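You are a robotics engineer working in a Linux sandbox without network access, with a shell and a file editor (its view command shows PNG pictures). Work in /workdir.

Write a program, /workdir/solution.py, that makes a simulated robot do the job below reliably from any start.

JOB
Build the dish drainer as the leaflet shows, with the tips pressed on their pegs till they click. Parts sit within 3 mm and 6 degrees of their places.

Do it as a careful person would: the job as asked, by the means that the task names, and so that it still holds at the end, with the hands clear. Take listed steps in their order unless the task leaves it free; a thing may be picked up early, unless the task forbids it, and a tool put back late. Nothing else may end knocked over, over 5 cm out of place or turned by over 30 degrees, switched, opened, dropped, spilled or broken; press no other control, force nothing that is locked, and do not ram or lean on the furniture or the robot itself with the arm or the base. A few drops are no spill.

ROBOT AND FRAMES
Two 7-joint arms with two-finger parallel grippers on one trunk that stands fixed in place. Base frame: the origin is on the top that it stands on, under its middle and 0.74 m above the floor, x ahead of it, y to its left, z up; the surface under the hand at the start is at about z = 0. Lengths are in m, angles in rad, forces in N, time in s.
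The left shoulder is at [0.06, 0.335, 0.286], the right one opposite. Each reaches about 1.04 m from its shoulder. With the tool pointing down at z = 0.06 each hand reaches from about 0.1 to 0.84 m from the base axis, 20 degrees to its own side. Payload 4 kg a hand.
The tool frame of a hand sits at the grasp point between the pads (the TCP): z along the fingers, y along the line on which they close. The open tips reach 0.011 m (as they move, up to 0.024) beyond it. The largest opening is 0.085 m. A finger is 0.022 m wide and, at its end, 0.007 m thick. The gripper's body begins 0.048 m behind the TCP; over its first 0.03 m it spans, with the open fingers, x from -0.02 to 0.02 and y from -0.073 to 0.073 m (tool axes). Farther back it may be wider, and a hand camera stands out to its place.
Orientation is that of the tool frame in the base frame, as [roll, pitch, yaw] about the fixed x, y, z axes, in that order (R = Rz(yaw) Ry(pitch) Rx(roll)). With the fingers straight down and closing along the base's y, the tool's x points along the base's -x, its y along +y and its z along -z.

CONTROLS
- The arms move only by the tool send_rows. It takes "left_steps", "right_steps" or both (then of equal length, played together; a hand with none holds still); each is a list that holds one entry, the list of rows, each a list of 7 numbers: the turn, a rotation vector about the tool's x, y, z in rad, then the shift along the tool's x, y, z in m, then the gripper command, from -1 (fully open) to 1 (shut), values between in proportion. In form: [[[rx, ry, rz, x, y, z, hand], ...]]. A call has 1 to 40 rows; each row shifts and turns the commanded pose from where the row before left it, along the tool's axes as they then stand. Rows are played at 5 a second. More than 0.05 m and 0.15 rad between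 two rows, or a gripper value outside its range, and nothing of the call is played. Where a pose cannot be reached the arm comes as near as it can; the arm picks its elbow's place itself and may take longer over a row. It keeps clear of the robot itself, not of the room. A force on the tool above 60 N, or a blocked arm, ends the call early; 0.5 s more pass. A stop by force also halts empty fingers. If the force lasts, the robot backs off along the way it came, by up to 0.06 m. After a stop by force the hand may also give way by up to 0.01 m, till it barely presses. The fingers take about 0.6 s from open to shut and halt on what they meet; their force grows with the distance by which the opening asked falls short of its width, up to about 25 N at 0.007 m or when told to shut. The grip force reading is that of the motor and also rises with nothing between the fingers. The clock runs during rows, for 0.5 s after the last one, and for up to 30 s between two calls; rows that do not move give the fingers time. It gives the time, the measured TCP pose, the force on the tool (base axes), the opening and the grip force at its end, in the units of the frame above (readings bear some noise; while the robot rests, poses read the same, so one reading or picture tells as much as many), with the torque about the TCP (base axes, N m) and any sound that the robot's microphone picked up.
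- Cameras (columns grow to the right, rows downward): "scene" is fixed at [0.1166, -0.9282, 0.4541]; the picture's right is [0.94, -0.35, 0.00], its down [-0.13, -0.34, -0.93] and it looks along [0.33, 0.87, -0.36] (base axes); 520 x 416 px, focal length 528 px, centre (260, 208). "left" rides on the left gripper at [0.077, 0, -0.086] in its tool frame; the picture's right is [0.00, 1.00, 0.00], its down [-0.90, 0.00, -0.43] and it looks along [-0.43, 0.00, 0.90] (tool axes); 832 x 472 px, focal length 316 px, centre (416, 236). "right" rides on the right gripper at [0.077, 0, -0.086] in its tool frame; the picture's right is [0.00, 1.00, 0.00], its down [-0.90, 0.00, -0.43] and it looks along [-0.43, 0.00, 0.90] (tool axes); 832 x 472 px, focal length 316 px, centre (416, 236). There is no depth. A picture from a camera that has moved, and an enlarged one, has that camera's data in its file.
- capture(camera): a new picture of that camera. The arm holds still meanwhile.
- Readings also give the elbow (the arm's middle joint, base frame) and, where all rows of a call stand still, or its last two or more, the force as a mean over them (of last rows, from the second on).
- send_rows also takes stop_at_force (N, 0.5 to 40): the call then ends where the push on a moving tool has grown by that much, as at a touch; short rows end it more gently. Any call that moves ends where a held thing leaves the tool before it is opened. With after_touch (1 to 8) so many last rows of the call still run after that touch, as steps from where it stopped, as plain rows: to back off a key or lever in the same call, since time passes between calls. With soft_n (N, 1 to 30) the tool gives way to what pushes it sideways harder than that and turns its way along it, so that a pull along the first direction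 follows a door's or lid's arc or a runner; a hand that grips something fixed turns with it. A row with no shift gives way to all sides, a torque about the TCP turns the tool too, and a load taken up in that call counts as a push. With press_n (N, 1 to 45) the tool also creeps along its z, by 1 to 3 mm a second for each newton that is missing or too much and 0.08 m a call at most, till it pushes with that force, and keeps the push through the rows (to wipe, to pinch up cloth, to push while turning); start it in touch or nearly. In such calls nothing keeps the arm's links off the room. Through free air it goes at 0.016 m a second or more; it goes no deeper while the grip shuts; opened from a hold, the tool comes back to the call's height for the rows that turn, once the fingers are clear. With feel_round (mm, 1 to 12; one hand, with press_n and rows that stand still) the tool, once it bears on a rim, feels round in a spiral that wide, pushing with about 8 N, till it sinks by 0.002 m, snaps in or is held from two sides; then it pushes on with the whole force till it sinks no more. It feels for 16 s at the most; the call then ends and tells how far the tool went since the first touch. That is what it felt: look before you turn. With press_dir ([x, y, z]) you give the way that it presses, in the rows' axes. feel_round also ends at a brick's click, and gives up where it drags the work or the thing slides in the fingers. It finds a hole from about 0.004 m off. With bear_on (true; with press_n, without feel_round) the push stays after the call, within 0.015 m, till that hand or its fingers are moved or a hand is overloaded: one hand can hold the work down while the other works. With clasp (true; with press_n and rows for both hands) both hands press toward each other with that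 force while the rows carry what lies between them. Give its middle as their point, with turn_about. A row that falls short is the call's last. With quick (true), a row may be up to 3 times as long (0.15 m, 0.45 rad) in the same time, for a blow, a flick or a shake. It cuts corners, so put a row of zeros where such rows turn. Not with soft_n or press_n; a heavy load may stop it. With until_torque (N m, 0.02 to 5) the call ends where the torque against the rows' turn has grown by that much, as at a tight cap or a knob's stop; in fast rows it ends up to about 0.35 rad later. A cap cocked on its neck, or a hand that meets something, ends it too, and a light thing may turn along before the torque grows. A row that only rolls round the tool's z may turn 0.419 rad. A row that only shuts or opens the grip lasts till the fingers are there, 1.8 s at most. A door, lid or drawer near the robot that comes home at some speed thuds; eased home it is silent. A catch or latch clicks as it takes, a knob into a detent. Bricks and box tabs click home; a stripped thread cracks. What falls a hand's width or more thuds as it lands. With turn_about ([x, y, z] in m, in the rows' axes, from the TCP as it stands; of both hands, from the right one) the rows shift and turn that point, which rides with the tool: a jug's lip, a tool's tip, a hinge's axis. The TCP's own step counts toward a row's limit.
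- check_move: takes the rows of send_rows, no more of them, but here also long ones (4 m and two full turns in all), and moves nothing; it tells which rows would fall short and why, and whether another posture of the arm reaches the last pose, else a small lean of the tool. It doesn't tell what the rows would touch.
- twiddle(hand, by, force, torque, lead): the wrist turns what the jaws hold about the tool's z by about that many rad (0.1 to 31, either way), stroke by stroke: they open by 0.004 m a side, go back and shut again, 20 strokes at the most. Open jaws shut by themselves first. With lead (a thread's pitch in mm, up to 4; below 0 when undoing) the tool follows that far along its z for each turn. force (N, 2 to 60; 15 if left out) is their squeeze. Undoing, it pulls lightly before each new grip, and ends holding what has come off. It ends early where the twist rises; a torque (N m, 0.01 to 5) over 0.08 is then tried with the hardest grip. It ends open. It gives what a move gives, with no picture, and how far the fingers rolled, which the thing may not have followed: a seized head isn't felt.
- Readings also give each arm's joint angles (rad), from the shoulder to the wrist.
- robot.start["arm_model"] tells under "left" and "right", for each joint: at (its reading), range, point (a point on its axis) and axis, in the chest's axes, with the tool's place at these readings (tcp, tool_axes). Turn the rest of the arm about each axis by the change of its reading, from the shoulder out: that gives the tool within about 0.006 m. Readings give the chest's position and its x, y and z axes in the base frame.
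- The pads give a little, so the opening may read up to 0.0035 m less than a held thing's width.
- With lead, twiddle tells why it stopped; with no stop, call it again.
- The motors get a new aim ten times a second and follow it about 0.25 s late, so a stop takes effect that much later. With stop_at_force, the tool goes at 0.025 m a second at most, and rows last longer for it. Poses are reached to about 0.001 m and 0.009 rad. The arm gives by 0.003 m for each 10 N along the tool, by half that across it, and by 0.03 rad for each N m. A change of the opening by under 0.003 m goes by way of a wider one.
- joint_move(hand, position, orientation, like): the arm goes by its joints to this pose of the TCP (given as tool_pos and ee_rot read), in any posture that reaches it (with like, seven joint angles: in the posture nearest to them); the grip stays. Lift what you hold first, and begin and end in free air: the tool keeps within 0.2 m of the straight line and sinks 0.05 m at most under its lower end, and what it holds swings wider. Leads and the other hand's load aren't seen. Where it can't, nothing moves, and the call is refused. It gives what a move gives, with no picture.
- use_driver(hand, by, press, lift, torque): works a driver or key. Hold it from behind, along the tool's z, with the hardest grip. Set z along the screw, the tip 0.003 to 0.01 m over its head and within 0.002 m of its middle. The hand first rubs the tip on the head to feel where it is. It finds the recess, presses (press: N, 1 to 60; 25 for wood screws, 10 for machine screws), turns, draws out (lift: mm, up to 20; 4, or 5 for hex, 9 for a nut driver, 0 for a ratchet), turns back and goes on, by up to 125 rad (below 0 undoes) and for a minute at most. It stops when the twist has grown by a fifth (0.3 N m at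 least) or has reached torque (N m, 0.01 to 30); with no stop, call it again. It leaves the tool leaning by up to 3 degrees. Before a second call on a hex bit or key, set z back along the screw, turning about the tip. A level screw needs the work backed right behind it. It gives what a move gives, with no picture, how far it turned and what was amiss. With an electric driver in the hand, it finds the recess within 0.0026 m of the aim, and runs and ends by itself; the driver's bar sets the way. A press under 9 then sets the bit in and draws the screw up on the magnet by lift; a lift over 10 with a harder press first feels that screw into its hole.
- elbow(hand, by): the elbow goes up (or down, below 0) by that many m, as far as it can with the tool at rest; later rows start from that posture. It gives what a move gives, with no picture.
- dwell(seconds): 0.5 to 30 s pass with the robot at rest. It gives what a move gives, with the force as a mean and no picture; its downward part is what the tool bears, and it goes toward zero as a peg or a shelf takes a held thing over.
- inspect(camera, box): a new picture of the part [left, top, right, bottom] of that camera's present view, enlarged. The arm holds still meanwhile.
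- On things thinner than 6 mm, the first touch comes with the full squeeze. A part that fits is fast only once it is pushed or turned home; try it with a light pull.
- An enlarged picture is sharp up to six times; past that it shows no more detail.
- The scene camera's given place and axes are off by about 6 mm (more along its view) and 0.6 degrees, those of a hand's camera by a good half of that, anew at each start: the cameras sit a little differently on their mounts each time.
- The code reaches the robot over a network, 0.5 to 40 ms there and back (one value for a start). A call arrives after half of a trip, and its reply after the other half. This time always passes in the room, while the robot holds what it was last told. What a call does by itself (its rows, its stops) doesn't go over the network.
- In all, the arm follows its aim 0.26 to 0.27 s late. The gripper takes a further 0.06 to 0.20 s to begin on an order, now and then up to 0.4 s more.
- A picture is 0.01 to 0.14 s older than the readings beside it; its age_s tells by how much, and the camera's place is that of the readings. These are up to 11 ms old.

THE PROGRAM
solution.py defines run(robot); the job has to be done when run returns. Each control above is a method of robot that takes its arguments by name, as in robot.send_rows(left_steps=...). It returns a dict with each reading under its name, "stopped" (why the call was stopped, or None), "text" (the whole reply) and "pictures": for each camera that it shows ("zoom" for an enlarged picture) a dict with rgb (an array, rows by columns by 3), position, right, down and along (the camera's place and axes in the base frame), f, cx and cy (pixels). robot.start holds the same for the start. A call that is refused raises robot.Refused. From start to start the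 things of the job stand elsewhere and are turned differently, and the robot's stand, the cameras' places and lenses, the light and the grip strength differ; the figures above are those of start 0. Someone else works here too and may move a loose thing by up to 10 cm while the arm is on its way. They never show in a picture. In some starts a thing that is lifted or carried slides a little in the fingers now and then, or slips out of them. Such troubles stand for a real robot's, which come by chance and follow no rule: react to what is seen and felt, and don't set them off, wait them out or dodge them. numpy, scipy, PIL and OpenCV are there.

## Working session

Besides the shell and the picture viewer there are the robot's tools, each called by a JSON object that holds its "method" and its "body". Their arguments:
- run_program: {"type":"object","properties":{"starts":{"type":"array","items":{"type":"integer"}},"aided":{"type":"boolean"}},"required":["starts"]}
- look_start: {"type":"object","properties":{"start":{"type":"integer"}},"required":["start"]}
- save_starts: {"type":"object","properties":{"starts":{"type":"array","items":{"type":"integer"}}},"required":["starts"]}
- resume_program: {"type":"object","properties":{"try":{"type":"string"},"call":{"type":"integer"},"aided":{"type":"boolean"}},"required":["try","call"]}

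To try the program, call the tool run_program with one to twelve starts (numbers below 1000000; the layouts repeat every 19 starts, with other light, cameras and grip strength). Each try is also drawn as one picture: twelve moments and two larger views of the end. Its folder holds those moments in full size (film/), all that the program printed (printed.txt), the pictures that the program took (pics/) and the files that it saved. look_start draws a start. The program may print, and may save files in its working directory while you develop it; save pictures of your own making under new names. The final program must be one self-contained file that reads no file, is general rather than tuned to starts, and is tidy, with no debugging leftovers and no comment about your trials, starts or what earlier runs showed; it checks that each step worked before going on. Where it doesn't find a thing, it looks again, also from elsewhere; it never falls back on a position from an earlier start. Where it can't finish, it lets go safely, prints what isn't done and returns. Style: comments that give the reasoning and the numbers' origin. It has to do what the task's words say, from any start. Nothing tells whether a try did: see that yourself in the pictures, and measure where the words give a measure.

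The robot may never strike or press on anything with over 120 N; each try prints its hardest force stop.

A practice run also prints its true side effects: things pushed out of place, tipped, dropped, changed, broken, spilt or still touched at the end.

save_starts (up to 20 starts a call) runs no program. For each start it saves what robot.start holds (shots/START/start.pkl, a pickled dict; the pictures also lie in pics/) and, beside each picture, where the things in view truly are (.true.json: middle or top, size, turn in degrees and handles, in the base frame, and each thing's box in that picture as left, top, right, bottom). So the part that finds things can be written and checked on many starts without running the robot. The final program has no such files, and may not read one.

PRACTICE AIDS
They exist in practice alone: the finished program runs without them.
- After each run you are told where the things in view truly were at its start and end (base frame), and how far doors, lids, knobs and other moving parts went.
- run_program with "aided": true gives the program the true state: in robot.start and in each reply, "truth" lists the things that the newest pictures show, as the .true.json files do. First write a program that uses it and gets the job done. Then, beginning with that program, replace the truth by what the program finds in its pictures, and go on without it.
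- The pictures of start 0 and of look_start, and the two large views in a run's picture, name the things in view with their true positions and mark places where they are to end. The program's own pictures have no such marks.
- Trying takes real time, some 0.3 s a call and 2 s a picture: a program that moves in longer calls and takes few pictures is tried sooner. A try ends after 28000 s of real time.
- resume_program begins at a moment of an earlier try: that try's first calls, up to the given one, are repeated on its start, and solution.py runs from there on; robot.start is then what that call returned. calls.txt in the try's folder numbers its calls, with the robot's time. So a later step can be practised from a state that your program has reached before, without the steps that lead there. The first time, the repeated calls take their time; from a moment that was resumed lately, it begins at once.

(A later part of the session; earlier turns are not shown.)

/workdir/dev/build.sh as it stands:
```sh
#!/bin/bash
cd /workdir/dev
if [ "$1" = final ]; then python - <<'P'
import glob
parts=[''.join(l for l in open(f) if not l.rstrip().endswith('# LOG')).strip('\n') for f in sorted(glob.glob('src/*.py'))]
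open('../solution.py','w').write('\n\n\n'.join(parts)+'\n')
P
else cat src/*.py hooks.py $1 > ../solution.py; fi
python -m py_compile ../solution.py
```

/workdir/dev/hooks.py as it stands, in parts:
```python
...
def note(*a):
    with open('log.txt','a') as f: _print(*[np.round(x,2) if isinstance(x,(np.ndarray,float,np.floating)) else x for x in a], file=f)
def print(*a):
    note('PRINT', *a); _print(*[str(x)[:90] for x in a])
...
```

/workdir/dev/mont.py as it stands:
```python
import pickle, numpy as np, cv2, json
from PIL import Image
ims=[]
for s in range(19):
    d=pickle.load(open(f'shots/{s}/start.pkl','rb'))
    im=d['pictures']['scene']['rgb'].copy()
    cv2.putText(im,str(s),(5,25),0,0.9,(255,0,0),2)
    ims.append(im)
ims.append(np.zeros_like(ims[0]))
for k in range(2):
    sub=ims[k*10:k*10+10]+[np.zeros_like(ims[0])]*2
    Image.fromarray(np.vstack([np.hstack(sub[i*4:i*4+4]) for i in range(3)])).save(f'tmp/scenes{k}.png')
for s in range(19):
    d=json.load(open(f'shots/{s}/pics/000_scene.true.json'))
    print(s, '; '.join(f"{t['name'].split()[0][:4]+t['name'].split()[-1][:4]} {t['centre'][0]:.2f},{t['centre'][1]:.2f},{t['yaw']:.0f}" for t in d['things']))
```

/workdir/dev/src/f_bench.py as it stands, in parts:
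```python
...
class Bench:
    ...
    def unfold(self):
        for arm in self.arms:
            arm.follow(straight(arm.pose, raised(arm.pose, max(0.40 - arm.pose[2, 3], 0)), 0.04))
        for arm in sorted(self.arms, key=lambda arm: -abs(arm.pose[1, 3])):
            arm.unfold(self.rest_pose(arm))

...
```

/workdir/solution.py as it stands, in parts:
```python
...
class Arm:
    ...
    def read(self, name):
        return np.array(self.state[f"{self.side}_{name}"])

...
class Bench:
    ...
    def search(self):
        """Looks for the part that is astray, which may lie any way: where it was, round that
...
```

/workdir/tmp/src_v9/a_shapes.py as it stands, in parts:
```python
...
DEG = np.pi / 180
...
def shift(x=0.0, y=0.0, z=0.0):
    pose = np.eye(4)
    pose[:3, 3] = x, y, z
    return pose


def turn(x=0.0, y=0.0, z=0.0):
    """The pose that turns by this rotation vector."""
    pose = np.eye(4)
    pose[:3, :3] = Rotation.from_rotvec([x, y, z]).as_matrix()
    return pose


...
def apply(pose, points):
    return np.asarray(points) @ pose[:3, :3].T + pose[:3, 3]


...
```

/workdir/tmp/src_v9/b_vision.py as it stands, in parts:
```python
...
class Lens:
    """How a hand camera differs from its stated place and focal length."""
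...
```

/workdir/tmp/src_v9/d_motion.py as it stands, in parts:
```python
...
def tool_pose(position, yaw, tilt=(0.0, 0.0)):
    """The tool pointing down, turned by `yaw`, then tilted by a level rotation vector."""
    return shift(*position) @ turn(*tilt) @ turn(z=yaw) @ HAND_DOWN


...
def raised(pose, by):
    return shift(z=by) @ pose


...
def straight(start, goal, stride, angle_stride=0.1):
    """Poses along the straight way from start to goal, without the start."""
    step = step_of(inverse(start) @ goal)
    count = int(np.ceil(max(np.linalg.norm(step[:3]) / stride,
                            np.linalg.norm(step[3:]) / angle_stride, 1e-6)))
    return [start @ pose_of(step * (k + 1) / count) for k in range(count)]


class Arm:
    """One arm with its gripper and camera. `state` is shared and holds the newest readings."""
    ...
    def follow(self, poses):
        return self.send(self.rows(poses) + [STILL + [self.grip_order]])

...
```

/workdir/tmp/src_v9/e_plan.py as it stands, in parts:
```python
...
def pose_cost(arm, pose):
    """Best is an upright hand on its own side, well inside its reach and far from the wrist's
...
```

```bash
cd /workdir; cat runs/028_start184/printed.txt; ls runs/028_start184 runs/028_start184/film; sed -n 395,450p runs/028_start184/calls.txt | cut -c1-200; cat dev/hooks.py
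```

```text
tip 3: it slipped out of the fingers
tip 3: the tip that is missing was not found
tip 3: the tip that is missing was not found
divider 2: it does not go in
divider 2: it does not go in
tip 3: the tip that is missing was not found
tip 3: the tip that is missing was not found
Not done: tip 3.
runs/028_start184:
calls.txt
film
film.png
pics
printed.txt
solution.py

runs/028_start184/film:
00_0s.png
01_59s.png
02_109s.png
03_171s.png
04_245s.png
05_347s.png
06_536s.png
07_747s.png
08_974s.png
09_1138s.png
10_1339s.png
11_1541s.png
395 575.6 s send_rows
396 576.6 s send_rows
397 579.3 s send_rows
398 579.3 s inspect
399 580.7 s send_rows
400 582.8 s send_rows
401 583.5 s send_rows
402 583.5 s check_move
403 587.5 s send_rows
404 587.5 s capture
405 589.6 s send_rows
406 590.4 s send_rows
407 590.4 s inspect
408 591.4 s send_rows
409 592.3 s send_rows
410 593.3 s send_rows
411 595.2 s send_rows
412 596.8 s send_rows
413 598.8 s send_rows
414 599.9 s send_rows
415 601.6 s send_rows
416 602.8 s send_rows
417 602.8 s check_move
418 610.1 s send_rows
419 610.1 s inspect
420 612.3 s send_rows
421 615.1 s send_rows
422 615.1 s inspect
423 616.4 s send_rows
424 618.4 s send_rows
425 619.1 s send_rows
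426 619.1 s check_move
427 622.7 s send_rows
428 623.4 s send_rows
429 625.0 s send_rows
430 626.5 s send_rows
431 626.5 s check_move
432 631.0 s send_rows
433 631.0 s capture
434 631.1 s check_move
435 636.4 s send_rows
436 636.4 s capture
437 636.5 s check_move
438 641.8 s send_rows
439 641.8 s capture
440 643.2 s send_rows
441 643.2 s check_move
442 646.1 s send_rows
443 646.1 s capture
444 646.1 s check_move
445 653.7 s send_rows
446 653.7 s capture
447 653.7 s check_move
448 656.6 s send_rows
449 656.6 s capture
450 656.6 s check_move


# ---- practice only ----
import pickle, time
_t0 = time.time()
_look = Arm.look
_count = [0]
_tag = ['']
def _saving_look(self, points=None):
    v = _look(self, points)
    _count[0] += 1
    v.number = _count[0]
    pickle.dump(dict(side=self.side, jpg=cv2.imencode('.jpg', v.rgb.astype(np.uint8), [cv2.IMWRITE_JPEG_QUALITY, 98, cv2.IMWRITE_JPEG_SAMPLING_FACTOR, cv2.IMWRITE_JPEG_SAMPLING_FACTOR_444])[1], stated=v.stated, f=v.stated_focal, centre=v.centre, tool=v.tool, opening=self.opening, offset=self.lens.offset, scale=self.lens.scale, tag=_tag[0]), open(f'v{_count[0]:03d}.pkl', 'wb'))
    return v
Arm.look = _saving_look
np.set_printoptions(suppress=True, precision=4, linewidth=200)
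_print = print
def note(*a):
    with open('log.txt','a') as f: _print(*[np.round(x,2) if isinstance(x,(np.ndarray,float,np.floating)) else x for x in a], file=f)
def print(*a):
    note('PRINT', *a); _print(*[str(x)[:90] for x in a])
def pp(pose):
    return np.r_[pose[:3,3]*1000, Rotation.from_matrix(pose[:3,:3]).as_euler('xyz')/DEG]
def from_truth(truth):
    names={'drainer rail':'rail','tall plate hoop':'tall hoop','low plate hoop':'low hoop','glass peg':'peg','peg tip':'tip','cutlery cup':'cup','cup divider':'divider'}
    out=[]
    for t in truth:
        k=names.get(t['name'])
        if k: out.append(Thing(k,shift(t['centre'][0],t['centre'][1],t['foot_top_z'][0])@turn(z=(t['yaw']+(90 if k=='cup' else 0))*DEG)))
    return out

_fit = fit
_fits = []
def fit(thing, views, others, spread, reach=4 * MM, frame=None):
    r = _fit(thing, views, others, spread, reach, frame)
    with open('fits.pkl', 'ab') as f:
        pickle.dump(dict(kind=thing.kind, start=thing.pose, views=[v.number for v in views], others=[(o.kind, o.pose) for o in others if o is not thing], spread=spread, reach=reach, frame=frame, result=r), f)
    return r

import base64, zlib, io
class Counting:
    def __init__(self, robot, n=0): self._r = robot; self.calls = n; self.start = robot.start; self.Refused = robot.Refused
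    def __getattr__(self, name):
        f = getattr(self._r, name)
        def g(*a, **k):
            self.calls += 1
            return f(*a, **k)
        return g
class _P(pickle.Pickler):
    def persistent_id(self, o):
        if isinstance(o, Counting): return ('robot',)
        if isinstance(o, list):
            for k, v in SHAPES.items():
                if o is v: return ('shape', k)
        if isinstance(o, type) and globals().get(o.__name__) is o and o.__name__ in ('Job','Arm','Lens','Thing','Seat','Solid','Grip','View','Site'): return ('class', o.__name__)
        if isinstance(o, np.ndarray) and o.ndim == 3 and o.size > 100000: return ('image', o.shape)
def checkpoint(robot, obj, name=''):
    b = io.BytesIO(); _P(b).dump(obj)
    open(f'ck{robot.calls:04d}.bin', 'wb').write(zlib.compress(b.getvalue()))
    note('CHECKPOINT', robot.calls, name, 'real', int(time.time() - _t0))
def restore(robot, text):
    class U(pickle.Unpickler):
        def persistent_load(self, p):
            return robot if p[0] == 'robot' else SHAPES[p[1]] if p[0] == 'shape' else globals()[p[1]] if p[0] == 'class' else np.zeros(p[1], np.uint8)
    return U(io.BytesIO(zlib.decompress(base64.b64decode(text)))).load()
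```

```bash
cd /workdir; ls runs/028_start184/pics | grep png | sed -n 95,140p | tr '\n' ' '; cat tmp/mont.py; cat dev/pl.sh
```

```text
342_zoom.png 349_zoom.png 354_right.png 355_zoom.png 358_zoom.png 362_right.png 365_right.png 368_zoom.png 375_zoom.png 380_right.png 381_zoom.png 385_zoom.png 389_right.png 392_right.png 395_zoom.png 405_zoom.png 409_zoom.png 413_zoom.png 419_right.png 422_zoom.png 433_zoom.png 437_zoom.png 443_right.png 446_zoom.png 459_zoom.png 462_zoom.png 474_right.png 477_right.png 480_right.png 484_right.png 487_right.png 490_right.png 497_left.png 500_left.png 503_left.png 507_left.png 510_left.png 513_left.png 519_right.png 522_right.png 526_right.png 529_right.png 534_right.png 537_right.png 540_right.png 544_right.png import sys,glob
from PIL import Image, ImageDraw
run=sys.argv[1]; out=sys.argv[2]; cols=int(sys.argv[3]); w=int(sys.argv[4]); names=sys.argv[5:]
h=w*472//832
rows=(len(names)+cols-1)//cols
M=Image.new('RGB',(cols*w,rows*h))
for i,n in enumerate(names):
    f=glob.glob(f'/workdir/runs/{run}/pics/{int(n):03d}_*.png')[0]
    im=Image.open(f).convert('RGB'); im.thumbnail((w,h)) if im.width>=w else None
    s=min(w/im.width,h/im.height); im=im.resize((int(im.width*s),int(im.height*s)),Image.LANCZOS)
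    ImageDraw.Draw(im).text((4,4),f.split('/')[-1],fill=(255,0,255))
    M.paste(im,((i%cols)*w,(i//cols)*h))
M.save(out)
#!/bin/bash
cat /workdir/runs/$1*/log.txt | tr -s ' ' | cut -c1-${2:-200}
```

View /workdir/runs/028_start184/film.png

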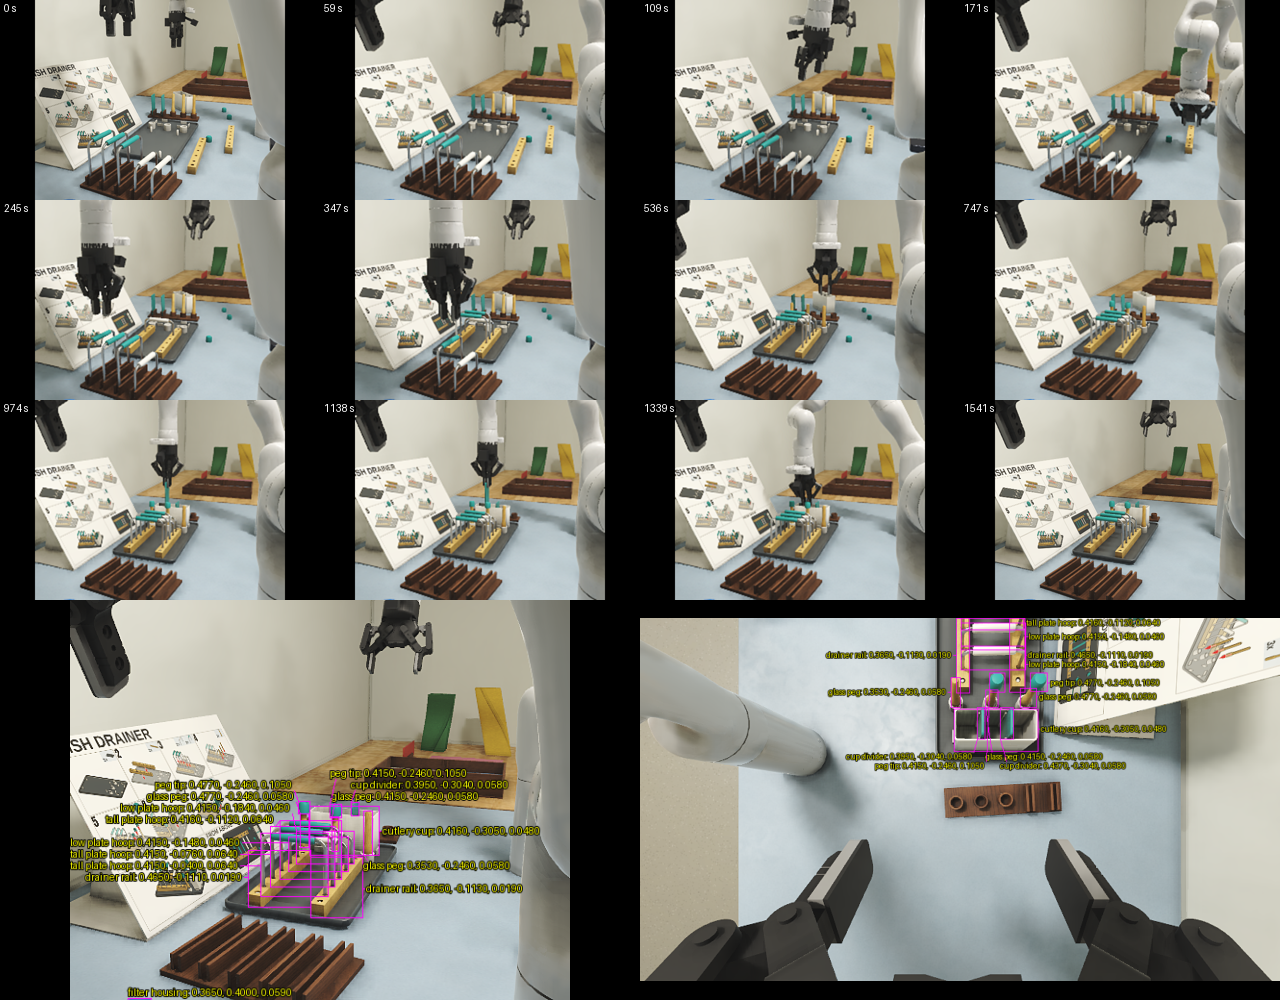

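```bash
cd /workdir; ls dev dev/*.py; cat dev/mkresume* 2>/dev/null | head -40; ls runs | tail -30; python - <<'E'
import json
for n in (459,462,474):
    import glob
    f=glob.glob(f'/workdir/runs/028_start184/pics/{n}_*.json')[0]
    print(n,json.load(open(f)))
E
python tmp/mont.py 028_start184 tmp/m1.png 3 520 459 462 474 477 480 484
```

```text
dev/again.py
dev/base0.py
dev/drops.py
dev/eng.py
dev/geo_hoop.py
dev/geo_parts.py
dev/geo_tray.py
dev/geo_tray2.py
dev/hooks.py
dev/mont.py
dev/ut.py

dev:
again.py
base0.py
build.sh
ck.sh
drops.py
eng.py
geo_hoop.py
geo_parts.py
geo_tray.py
geo_tray2.py
hooks.py
mont.py
pb.sh
pl.sh
src
tray0.pkl
tray1.pkl
ut.py
023_start158
023_start159
023_start160
023_start161
023_start162
023_start163
023_start164
024_start165
024_start166
024_start167
024_start168
024_start169
024_start170
024_start172
024_start173
025_start166
026_start169
027_start168
028_start174
028_start175
028_start176
028_start177
028_start178
028_start179
028_start180
028_start181
028_start182
028_start183
028_start184
028_start185
459 {'position': [0.2945, -0.5693, 0.1567], 'right': [-0.7057, -0.7084, -0.007], 'down': [-0.5394, 0.5309, 0.6536], 'along': [-0.4594, 0.465, -0.7569], 'f': 1586.4, 'cx': 416.0, 'cy': 316.2, 'age_s': 0.022}
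462 {'position': [0.2832, -0.5582, 0.0918], 'right': [-0.7056, -0.7086, 0.0038], 'down': [-0.5368, 0.5379, 0.65], 'along': [-0.4628, 0.4566, -0.7599], 'f': 1572.6, 'cx': 428.4, 'cy': -34.8, 'age_s': 0.026}
474 {'position': [0.2905, -0.1744, 0.3361], 'right': [0.9708, 0.2316, -0.0622], 'down': [0.2166, -0.7357, 0.6418], 'along': [0.1029, -0.6365, -0.7644], 'f': 316.5, 'cx': 416.0, 'cy': 236.0, 'age_s': 0.042}
```

View /workdir/tmp/m1.png

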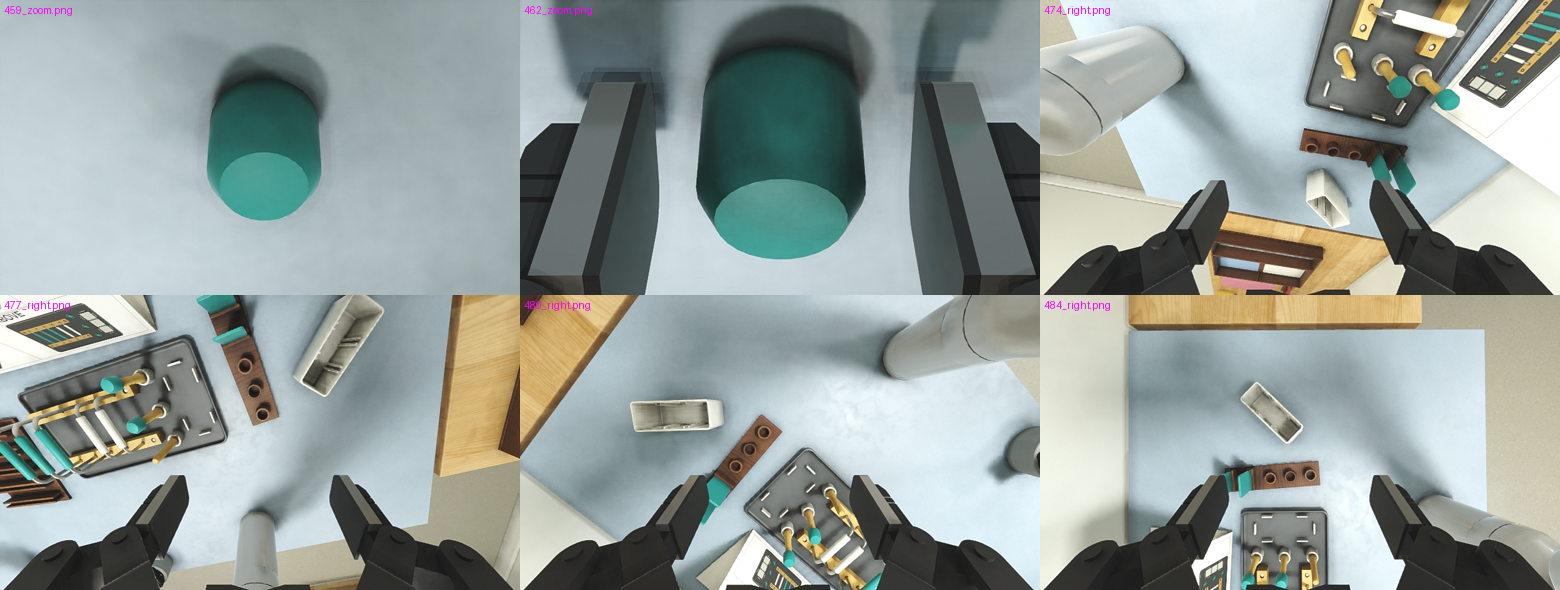

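```bash
cd /workdir; cat dev/again.py dev/ck.sh | head -60; cat > dev/probe184.py <<'E'


def run(robot):
    def tips(reply, tag):
        note(tag, reply.get('clock'), [(t['centre']) for t in reply.get('truth', []) if 'tip' in t['name']], reply.get('heard'))
    tips(robot.start, 'start')
    note(list(robot.start.keys()), robot.start['text'][:600])
    for k in range(5):
        for cam in ('scene', 'right', 'left'):
            tips(robot.capture(camera=cam), cam)
        tips(robot.dwell(seconds=0.5), 'dwell')
    class R:
        pass
    import copy
    state = dict(robot.start)
    state.update(robot.dwell(seconds=0.5))
    arms = []
    for side in ('left', 'right'):
        a = Arm.__new__(Arm); a.robot, a.state, a.side = robot, state, side; a.sign = 1 if side == 'left' else -1
        a.shoulder = np.array([0.06, a.sign * 0.335, 0.286]); a.grip_order = -1.0; a.heard = ''; a.lens = Lens(); a.mount = None; a.failed = []
        arms.append(a)
    L, Rr = arms
    Rr.follow(straight(Rr.pose, raised(Rr.pose, 0.42 - Rr.pose[2, 3]), 0.04))
    def cam_at(p, target, arm):
        best = None
        for yaw in np.arange(0, 360, 15) * DEG:
            d = np.array(target, float) - p; d /= np.linalg.norm(d)
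            ax = np.cross([0, 0, -1], d); ang = np.arccos(-d[2])
            Rm = turn(*(ax / max(np.linalg.norm(ax), 1e-9) * ang))
            pose = Rm @ tool_pose([0, 0, 0], yaw) @ turn(y=np.arctan2(0.43, 0.90))
            pose = shift(*(np.array(p) - apply(pose, [0.077, 0, -0.086]))) @ pose
            c = pose_cost(arm, pose)
            if best is None or c < best[0]: best = c, pose
        return best
    for arm, p, target in ((Rr, (0.25, -0.65, 0.45), (-0.1, -0.55, 0)), (Rr, (0.25, -0.7, 0.5), (-0.1, -0.6, -0.3)), (Rr, (0.3, -0.1, 0.5), (-0.1, -0.2, 0)),
                           (Rr, (0.62, -0.5, 0.35), (0.66, -0.2, 0)), (Rr, (0.66, -0.45, 0.25), (0.66, -0.1, 0.0)), (Rr, (0.4, -0.7, 0.5), (0.4, -0.9, 0)),
                           (L, (0.25, 0.1, 0.5), (-0.1, 0.0, 0)), (L, (0.62, 0.35, 0.4), (0.66, 0.0, 0))):
        c, pose = cam_at(np.array(p), target, arm)
        note(arm.side, p, c)
        try:
            if c < np.inf:
                arm.unfold(pose)
                tips(robot.capture(camera=arm.side), arm.side)
        except Exception as e:
            note('refused', str(e)[:200])
E
dev/build.sh probe184.py; echo ok
```

```text
# ---- practice only: goes on from a checkpoint and fills the seats that are named ----
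import traceback
def run(robot):
    robot = Counting(robot, CK_CALL); job = restore(robot, CK)
    job.state.update({k: v for k, v in robot.start.items() if k in job.state})
    try:
        for seat in job.seats:
            if seat.name in ONLY:
                note(seat.name); job.fill(seat)
        job.stand_clear()
    except Exception: note(traceback.format_exc()); print('CRASH')
    print('done:', *[s.name for s in job.seats if s.done])
#!/bin/bash
# ck.sh RUN CALL : appends the checkpoint to solution.py
f=$(ls /workdir/runs/$1*/ck$(printf %04d $2).bin)
echo "CK_CALL=$2" >> /workdir/solution.py
echo "CK='$(base64 -w0 $f)'" >> /workdir/solution.py
ok
```

{"method": "resume_program", "body": {"try": "028_start184", "call": 427, "aided": true}}

```text
start 184: the program ran to its end; ended at 671 s after 38 calls; force stops 0; side effects: none; picture: runs/029_start184/film.png
truly, at the start (base frame, m): drainer rail middle [0.264, -0.072, 0.011], turned 93.0 degrees; drainer rail middle [0.185, -0.234, 0.011], turned -87.0 degrees; tall plate hoop middle [0.427, 0.129, 0.064], turned -98.0 degrees; tall plate hoop middle [0.386, 0.135, 0.064], turned -98.0 degrees; tall plate hoop middle [0.469, 0.123, 0.064], turned -98.0 degrees; low plate hoop middle [0.343, 0.141, 0.046], turned -98.0 degrees; low plate hoop middle [0.301, 0.147, 0.046], turned -98.0 degrees; glass peg middle [0.356, -0.428, 0.058], turned 94.0 degrees; glass peg middle [0.401, -0.425, 0.058], turned 94.0 degrees; glass peg middle [0.445, -0.422, 0.058], turned 94.0 degrees; cutlery cup middle [0.434, -0.559, 0.04], turned -134.0 degrees; cup divider middle [0.491, -0.418, 0.054], turned -86.0 degrees; cup divider middle [0.535, -0.415, 0.054], turned -86.0 degrees; peg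 tip middle [0.246, -0.595, 0.01], turned 73.0 degrees; peg tip middle [0.212, -0.487, 0.01], turned 2.0 degrees; peg tip middle [0.253, -0.206, 0.01], turned 88.0 degrees
truly, at the end (base frame, m): drainer rail middle [0.465, -0.111, 0.019], turned 90.0 degrees; drainer rail middle [0.365, -0.113, 0.019], turned -90.0 degrees; tall plate hoop middle [0.415, -0.076, 0.064], turned 1.0 degrees; tall plate hoop middle [0.415, -0.04, 0.064], turned 2.0 degrees; tall plate hoop middle [0.415, -0.112, 0.064], turned -179.0 degrees; low plate hoop middle [0.415, -0.184, 0.046], turned -179.0 degrees; low plate hoop middle [0.415, -0.148, 0.046], turned -179.0 degrees; glass peg middle [0.353, -0.246, 0.058], turned 120.0 degrees; glass peg middle [0.415, -0.246, 0.058], turned 121.0 degrees; glass peg middle [0.477, -0.246, 0.058], turned 118.0 degrees; cutlery cup middle [0.434, -0.559, 0.04], turned -134.0 degrees; cup divider middle [0.491, -0.418, 0.054], turned -86.0 degrees; cup divider middle [0.535, -0.415, 0.054], turned -86.0 degrees; peg tip middle [0.477, -0.246, 0.105], turned 148.0 degrees; peg tip middle [0.415, -0.246, 0.105], turned 148.0 degrees; filter housing middle [0.365, 0.4, 0.059], turned 90.0 degrees
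```

```bash
cd /workdir; cat runs/029_start184/log.txt | cut -c1-900; ls runs/029_start184/pics | grep png | tr '\n' ' '
```

```text
start 622.7 [[0.477, -0.246, 0.105], [0.085, -0.349, 0.01], [0.415, -0.246, 0.105]] thud
['stopped', 'text', 'clock', 'left_tool_pos', 'left_ee_rot', 'left_force', 'left_wrist_torque', 'left_opening', 'left_grip_force', 'left_joint angles', 'left_elbow', 'right_tool_pos', 'right_ee_rot', 'right_force', 'right_wrist_torque', 'right_opening', 'right_grip_force', 'right_joint angles', 'right_elbow', "right joints allow a turn about the tool's z of", 'chest position', 'chest axes', 'heard', 'stopped in row 16 (right hand)', 'truth', 'pictures', 'arm_model'] clock: 622.7
left_tool_pos: [0.3582, 0.4518, 0.3592]
left_ee_rot: [-3.138, -0.447, -1.572]
left_force: [0.3, 0.9, 0.8]
left_wrist_torque: [-0.01, 0.0, 0.02]
left_opening: 0.0191
left_grip_force: 0.1
left_joint angles: [-0.677, 0.199, 0.045, 1.564, -0.342, 1.677, 2.311]
left_elbow: [0.1202, 0.3855, 0.6995]
right_tool_pos: [0.3278, -0.412, 0.1778]
right_ee_rot: [-3.108, 0.086, 0.199]
right_force: [-0.6, 0.0, -0.3]
right_wrist_torque: [0.0, -0.01, -0.01]
right_opening: 0.0002
right_grip_force: 24.3
right_joint angles: [0.23, 0.199, 0.613, 2.149, -0.119, 0.925, 0.653]
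right_elbow: [0.1468, -0.3135
scene None [[0.477, -0.246, 0.105], [0.415, -0.246, 0.105]] None
right None [[0.477, -0.246, 0.105], [0.415, -0.246, 0.105]] None
left None [[0.477, -0.246, 0.105], [0.415, -0.246, 0.105]] None
dwell 623.8 [[0.477, -0.246, 0.105], [0.415, -0.246, 0.105]] None
scene None [[0.477, -0.246, 0.105], [0.415, -0.246, 0.105]] None
right None [[0.477, -0.246, 0.105], [0.415, -0.246, 0.105]] None
left None [[0.477, -0.246, 0.105], [0.415, -0.246, 0.105]] None
dwell 624.8 [[0.477, -0.246, 0.105], [0.415, -0.246, 0.105]] None
scene None [[0.477, -0.246, 0.105], [0.415, -0.246, 0.105]] None
right None [[0.477, -0.246, 0.105], [0.415, -0.246, 0.105]] None
left None [[0.477, -0.246, 0.105], [0.415, -0.246, 0.105]] None
dwell 625.9 [[0.477, -0.246, 0.105], [0.415, -0.246, 0.105]] None
scene None [[0.477, -0.246, 0.105], [0.415, -0.246, 0.105]] None
right None [[0.477, -0.246, 0.105], [0.415, -0.246, 0.105]] None
left None [[0.477, -0.246, 0.105], [0.415, -0.246, 0.105]] None
dwell 626.9 [[0.477, -0.246, 0.105], [0.415, -0.246, 0.105]] None
scene None [[0.477, -0.246, 0.105], [0.415, -0.246, 0.105]] None
right None [[0.477, -0.246, 0.105], [0.415, -0.246, 0.105]] None
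left None [[0.477, -0.246, 0.105], [0.415, -0.246, 0.105]] None
dwell 628.0 [[0.477, -0.246, 0.105], [0.415, -0.246, 0.105]] None
right (0.25, -0.65, 0.45) 0.64
right None [[0.477, -0.246, 0.105], [0.415, -0.246, 0.105]] None
right (0.25, -0.7, 0.5) 0.12
right None [[0.477, -0.246, 0.105], [0.415, -0.246, 0.105]] None
right (0.3, -0.1, 0.5) 0.8
right None [[0.477, -0.246, 0.105], [0.415, -0.246, 0.105]] None
right (0.62, -0.5, 0.35) 1.17
right None [[0.477, -0.246, 0.105], [0.415, -0.246, 0.105]] None
right (0.66, -0.45, 0.25) 1.54
right None [[0.477, -0.246, 0.105], [0.415, -0.246, 0.105]] None
right (0.4, -0.7, 0.5) 0.86
right None [[0.477, -0.246, 0.105], [0.415, -0.246, 0.105]] None
left (0.25, 0.1, 0.5) 1.01
left None [[0.477, -0.246, 0.105], [0.415, -0.246, 0.105]] None
left (0.62, 0.35, 0.4) 1.18
left None [[0.477, -0.246, 0.105], [0.415, -0.246, 0.105]] None
469_scene.png 470_right.png 471_left.png 473_scene.png 474_right.png 475_left.png 477_scene.png 478_right.png 479_left.png 481_scene.png 482_right.png 483_left.png 485_scene.png 486_right.png 487_left.png 492_right.png 494_right.png 496_right.png 498_right.png 500_right.png 502_right.png 505_left.png 507_left.png 
```

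```bash
cd /workdir; python tmp/mont.py 029_start184 tmp/m1.png 3 560 469 470 492 494 496 505; sed -n 425,432p runs/029_start184/calls.txt; ls runs/029_start184/film
```

```text
425 619.1 s send_rows
426 619.1 s check_move
427 622.7 s send_rows
428 622.7 s capture
429 622.7 s capture
430 622.7 s capture
431 623.8 s dwell
432 623.8 s capture
00_0s.png
01_43s.png
02_84s.png
03_127s.png
04_160s.png
05_202s.png
06_272s.png
07_347s.png
08_432s.png
09_536s.png
10_625s.png
11_671s.png
```

View /workdir/tmp/m1.png

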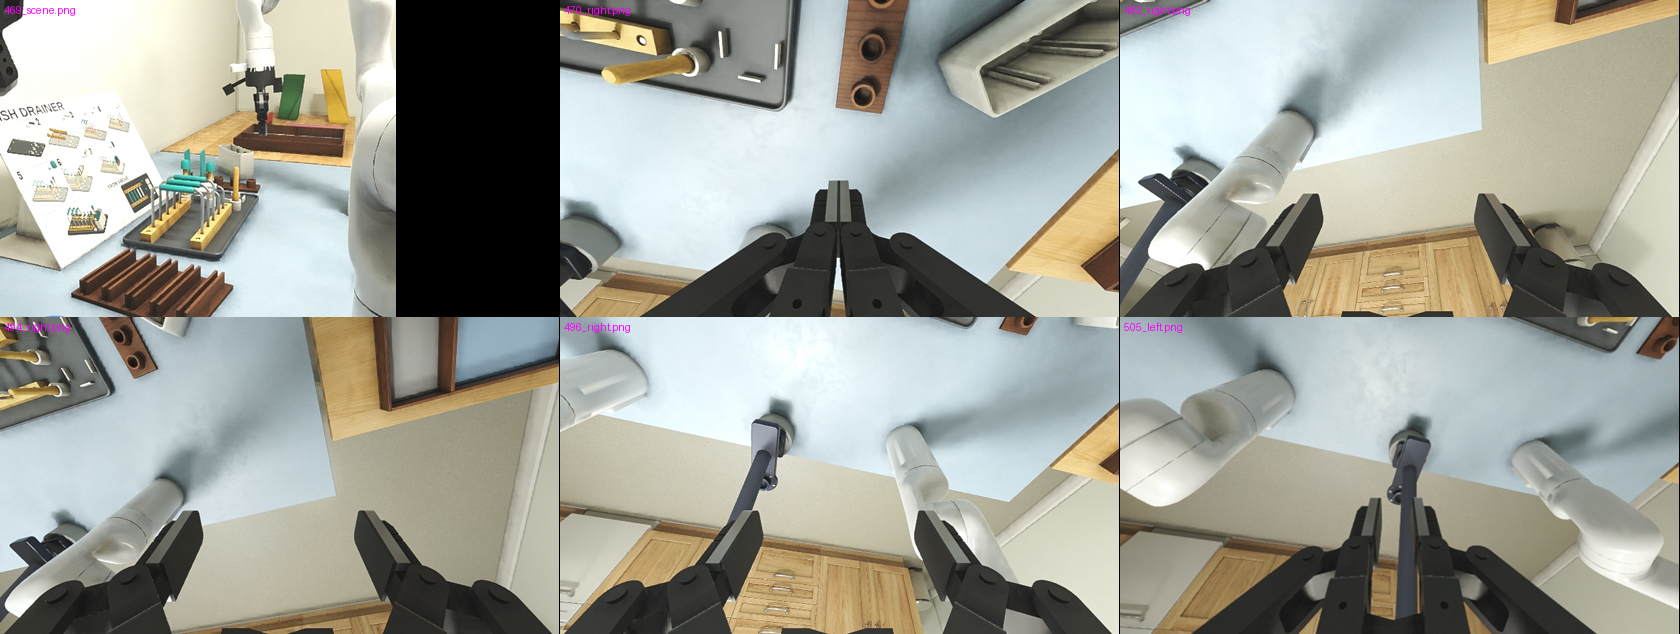

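```bash
cd /workdir; dev/build.sh final; wc -l solution.py; awk 'length>100{print FILENAME": "FNR}' solution.py; python - <<'E'
import ast,re,collections
s=open('/workdir/solution.py').read(); t=ast.parse(s)
names=[]
for n in ast.walk(t):
    if isinstance(n,(ast.FunctionDef,ast.ClassDef)): names.append(n.name)
for n in t.body:
    if isinstance(n,ast.Assign):
        for x in ast.walk(n.targets[0]):
            if isinstance(x,ast.Name): names.append(x.id)
    if isinstance(n,(ast.Import,ast.ImportFrom)): names+= [a.asname or a.name for a in n.names]
print('unused',[n for n in set(names) if len(re.findall(r'\b'+n+r'\b',s))<2])
print([l for l in s.split('\n') if re.search(r'\bnote\(|pp\(|checkpoint|Counting|open\(|truth',l)])
E
python -m pyflakes solution.py 2>&1 | head; diff tmp/final_028.py solution.py; cp solution.py tmp/final_030.py
```

```text
2474 solution.py
unused ['run']
[]
python3.13: No module named pyflakes
621c621
< HUES = {"teal": ((-9, -0.27), (-0.2, 9)), "wood": ((-0.05, 0.36), (0.27, 9)),
---
> HUES = {"teal": ((-9, -0.27), (-0.2, 9)), "wood": ((-0.05, 0.36), (0.21, 9)),
843a844,856
> def find_tray(views, others, area):
>     """The empty tray, or None. Cameras that are not yet calibrated disagree, so each view is
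>     fitted by itself; the tray's clarity is then over 0.65, that of chance finds under 0.45."""
>     for pose in itertools.islice(likely_poses("tray and rim", views, others, area), 5):
>         tray = Thing("tray and rim", pose)
>         refit(tray, views, others, 7)
>         values = [refit(Thing(tray.kind, tray.pose), [view], others, 7)
>                   for view in open_views(tray, views)]
>         if values and np.mean(values) > 0.55:
>             return Thing("tray", tray.pose)
>     return None
> 
> 
1000,1001c1013,1015
<         # A blob's middle is off where a part of it is hidden.
<         poses = [pose @ about(body, shift(z=along * MM)) for along in (0, -8, 8, -18, 18)]
---
>         # A blob's middle is off where a part of it is hidden, and a rail's holes all look alike.
>         poses = [pose @ about(body, shift(z=along * MM))
>                  for along in (0, -8, 8, -18, 18, -HOOP_PITCH, HOOP_PITCH)]
1871,1873c1885,1886
<             # The dark tray and the pale leaflet stand out less from the table than the parts do.
<             trays = find_upright("tray and rim", 1, views, self.things(), self.area, 0.28)
<             if trays:
---
>             self.tray = find_tray(views, self.things(), self.area)
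>             if self.tray:
1877d1889
<         self.tray = Thing("tray", trays[0].pose)
1881a1894
>         # The pale leaflet stands out less from the table than the parts do.
1904a1918
>         # The parts that are in it hide much of the tray's outline, hence the low clarity.
2115a2130,2131
>         if thing.kind == "rail" and search:  # it looks nearly the same one hole further along
>             starts += [believed @ shift(way * HOOP_PITCH * MM) for way in (1, -1)]
2225a2242,2244
>         # A divider may have slid down in the fingers unseen, but that deep in its slot only the
>         # cup's floor can stop it.
>         slack = (8 if seat.kind == "divider" else 2.5) * MM
2228,2229c2247,2248
<             if self.sink(goal, 3 * MM, 5, 2.5 * MM) < 4.5 * MM \
<                     and self.sink(goal, -2 * MM, 2.5, 1 * MM) < 2.5 * MM:
---
>             if self.sink(goal, 3 * MM, 5, 2.5 * MM) < slack + 2 * MM \
>                     and self.sink(goal, -2 * MM, 2.5, 1 * MM) < slack:
2249a2269,2272
>             if attempt == 0:
>                 first_held = grip.held
>             elif angle_between(grip.held, first_held) > 15 * DEG:
>                 break  # each miss levers it round in the fingers, toward the camera
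```

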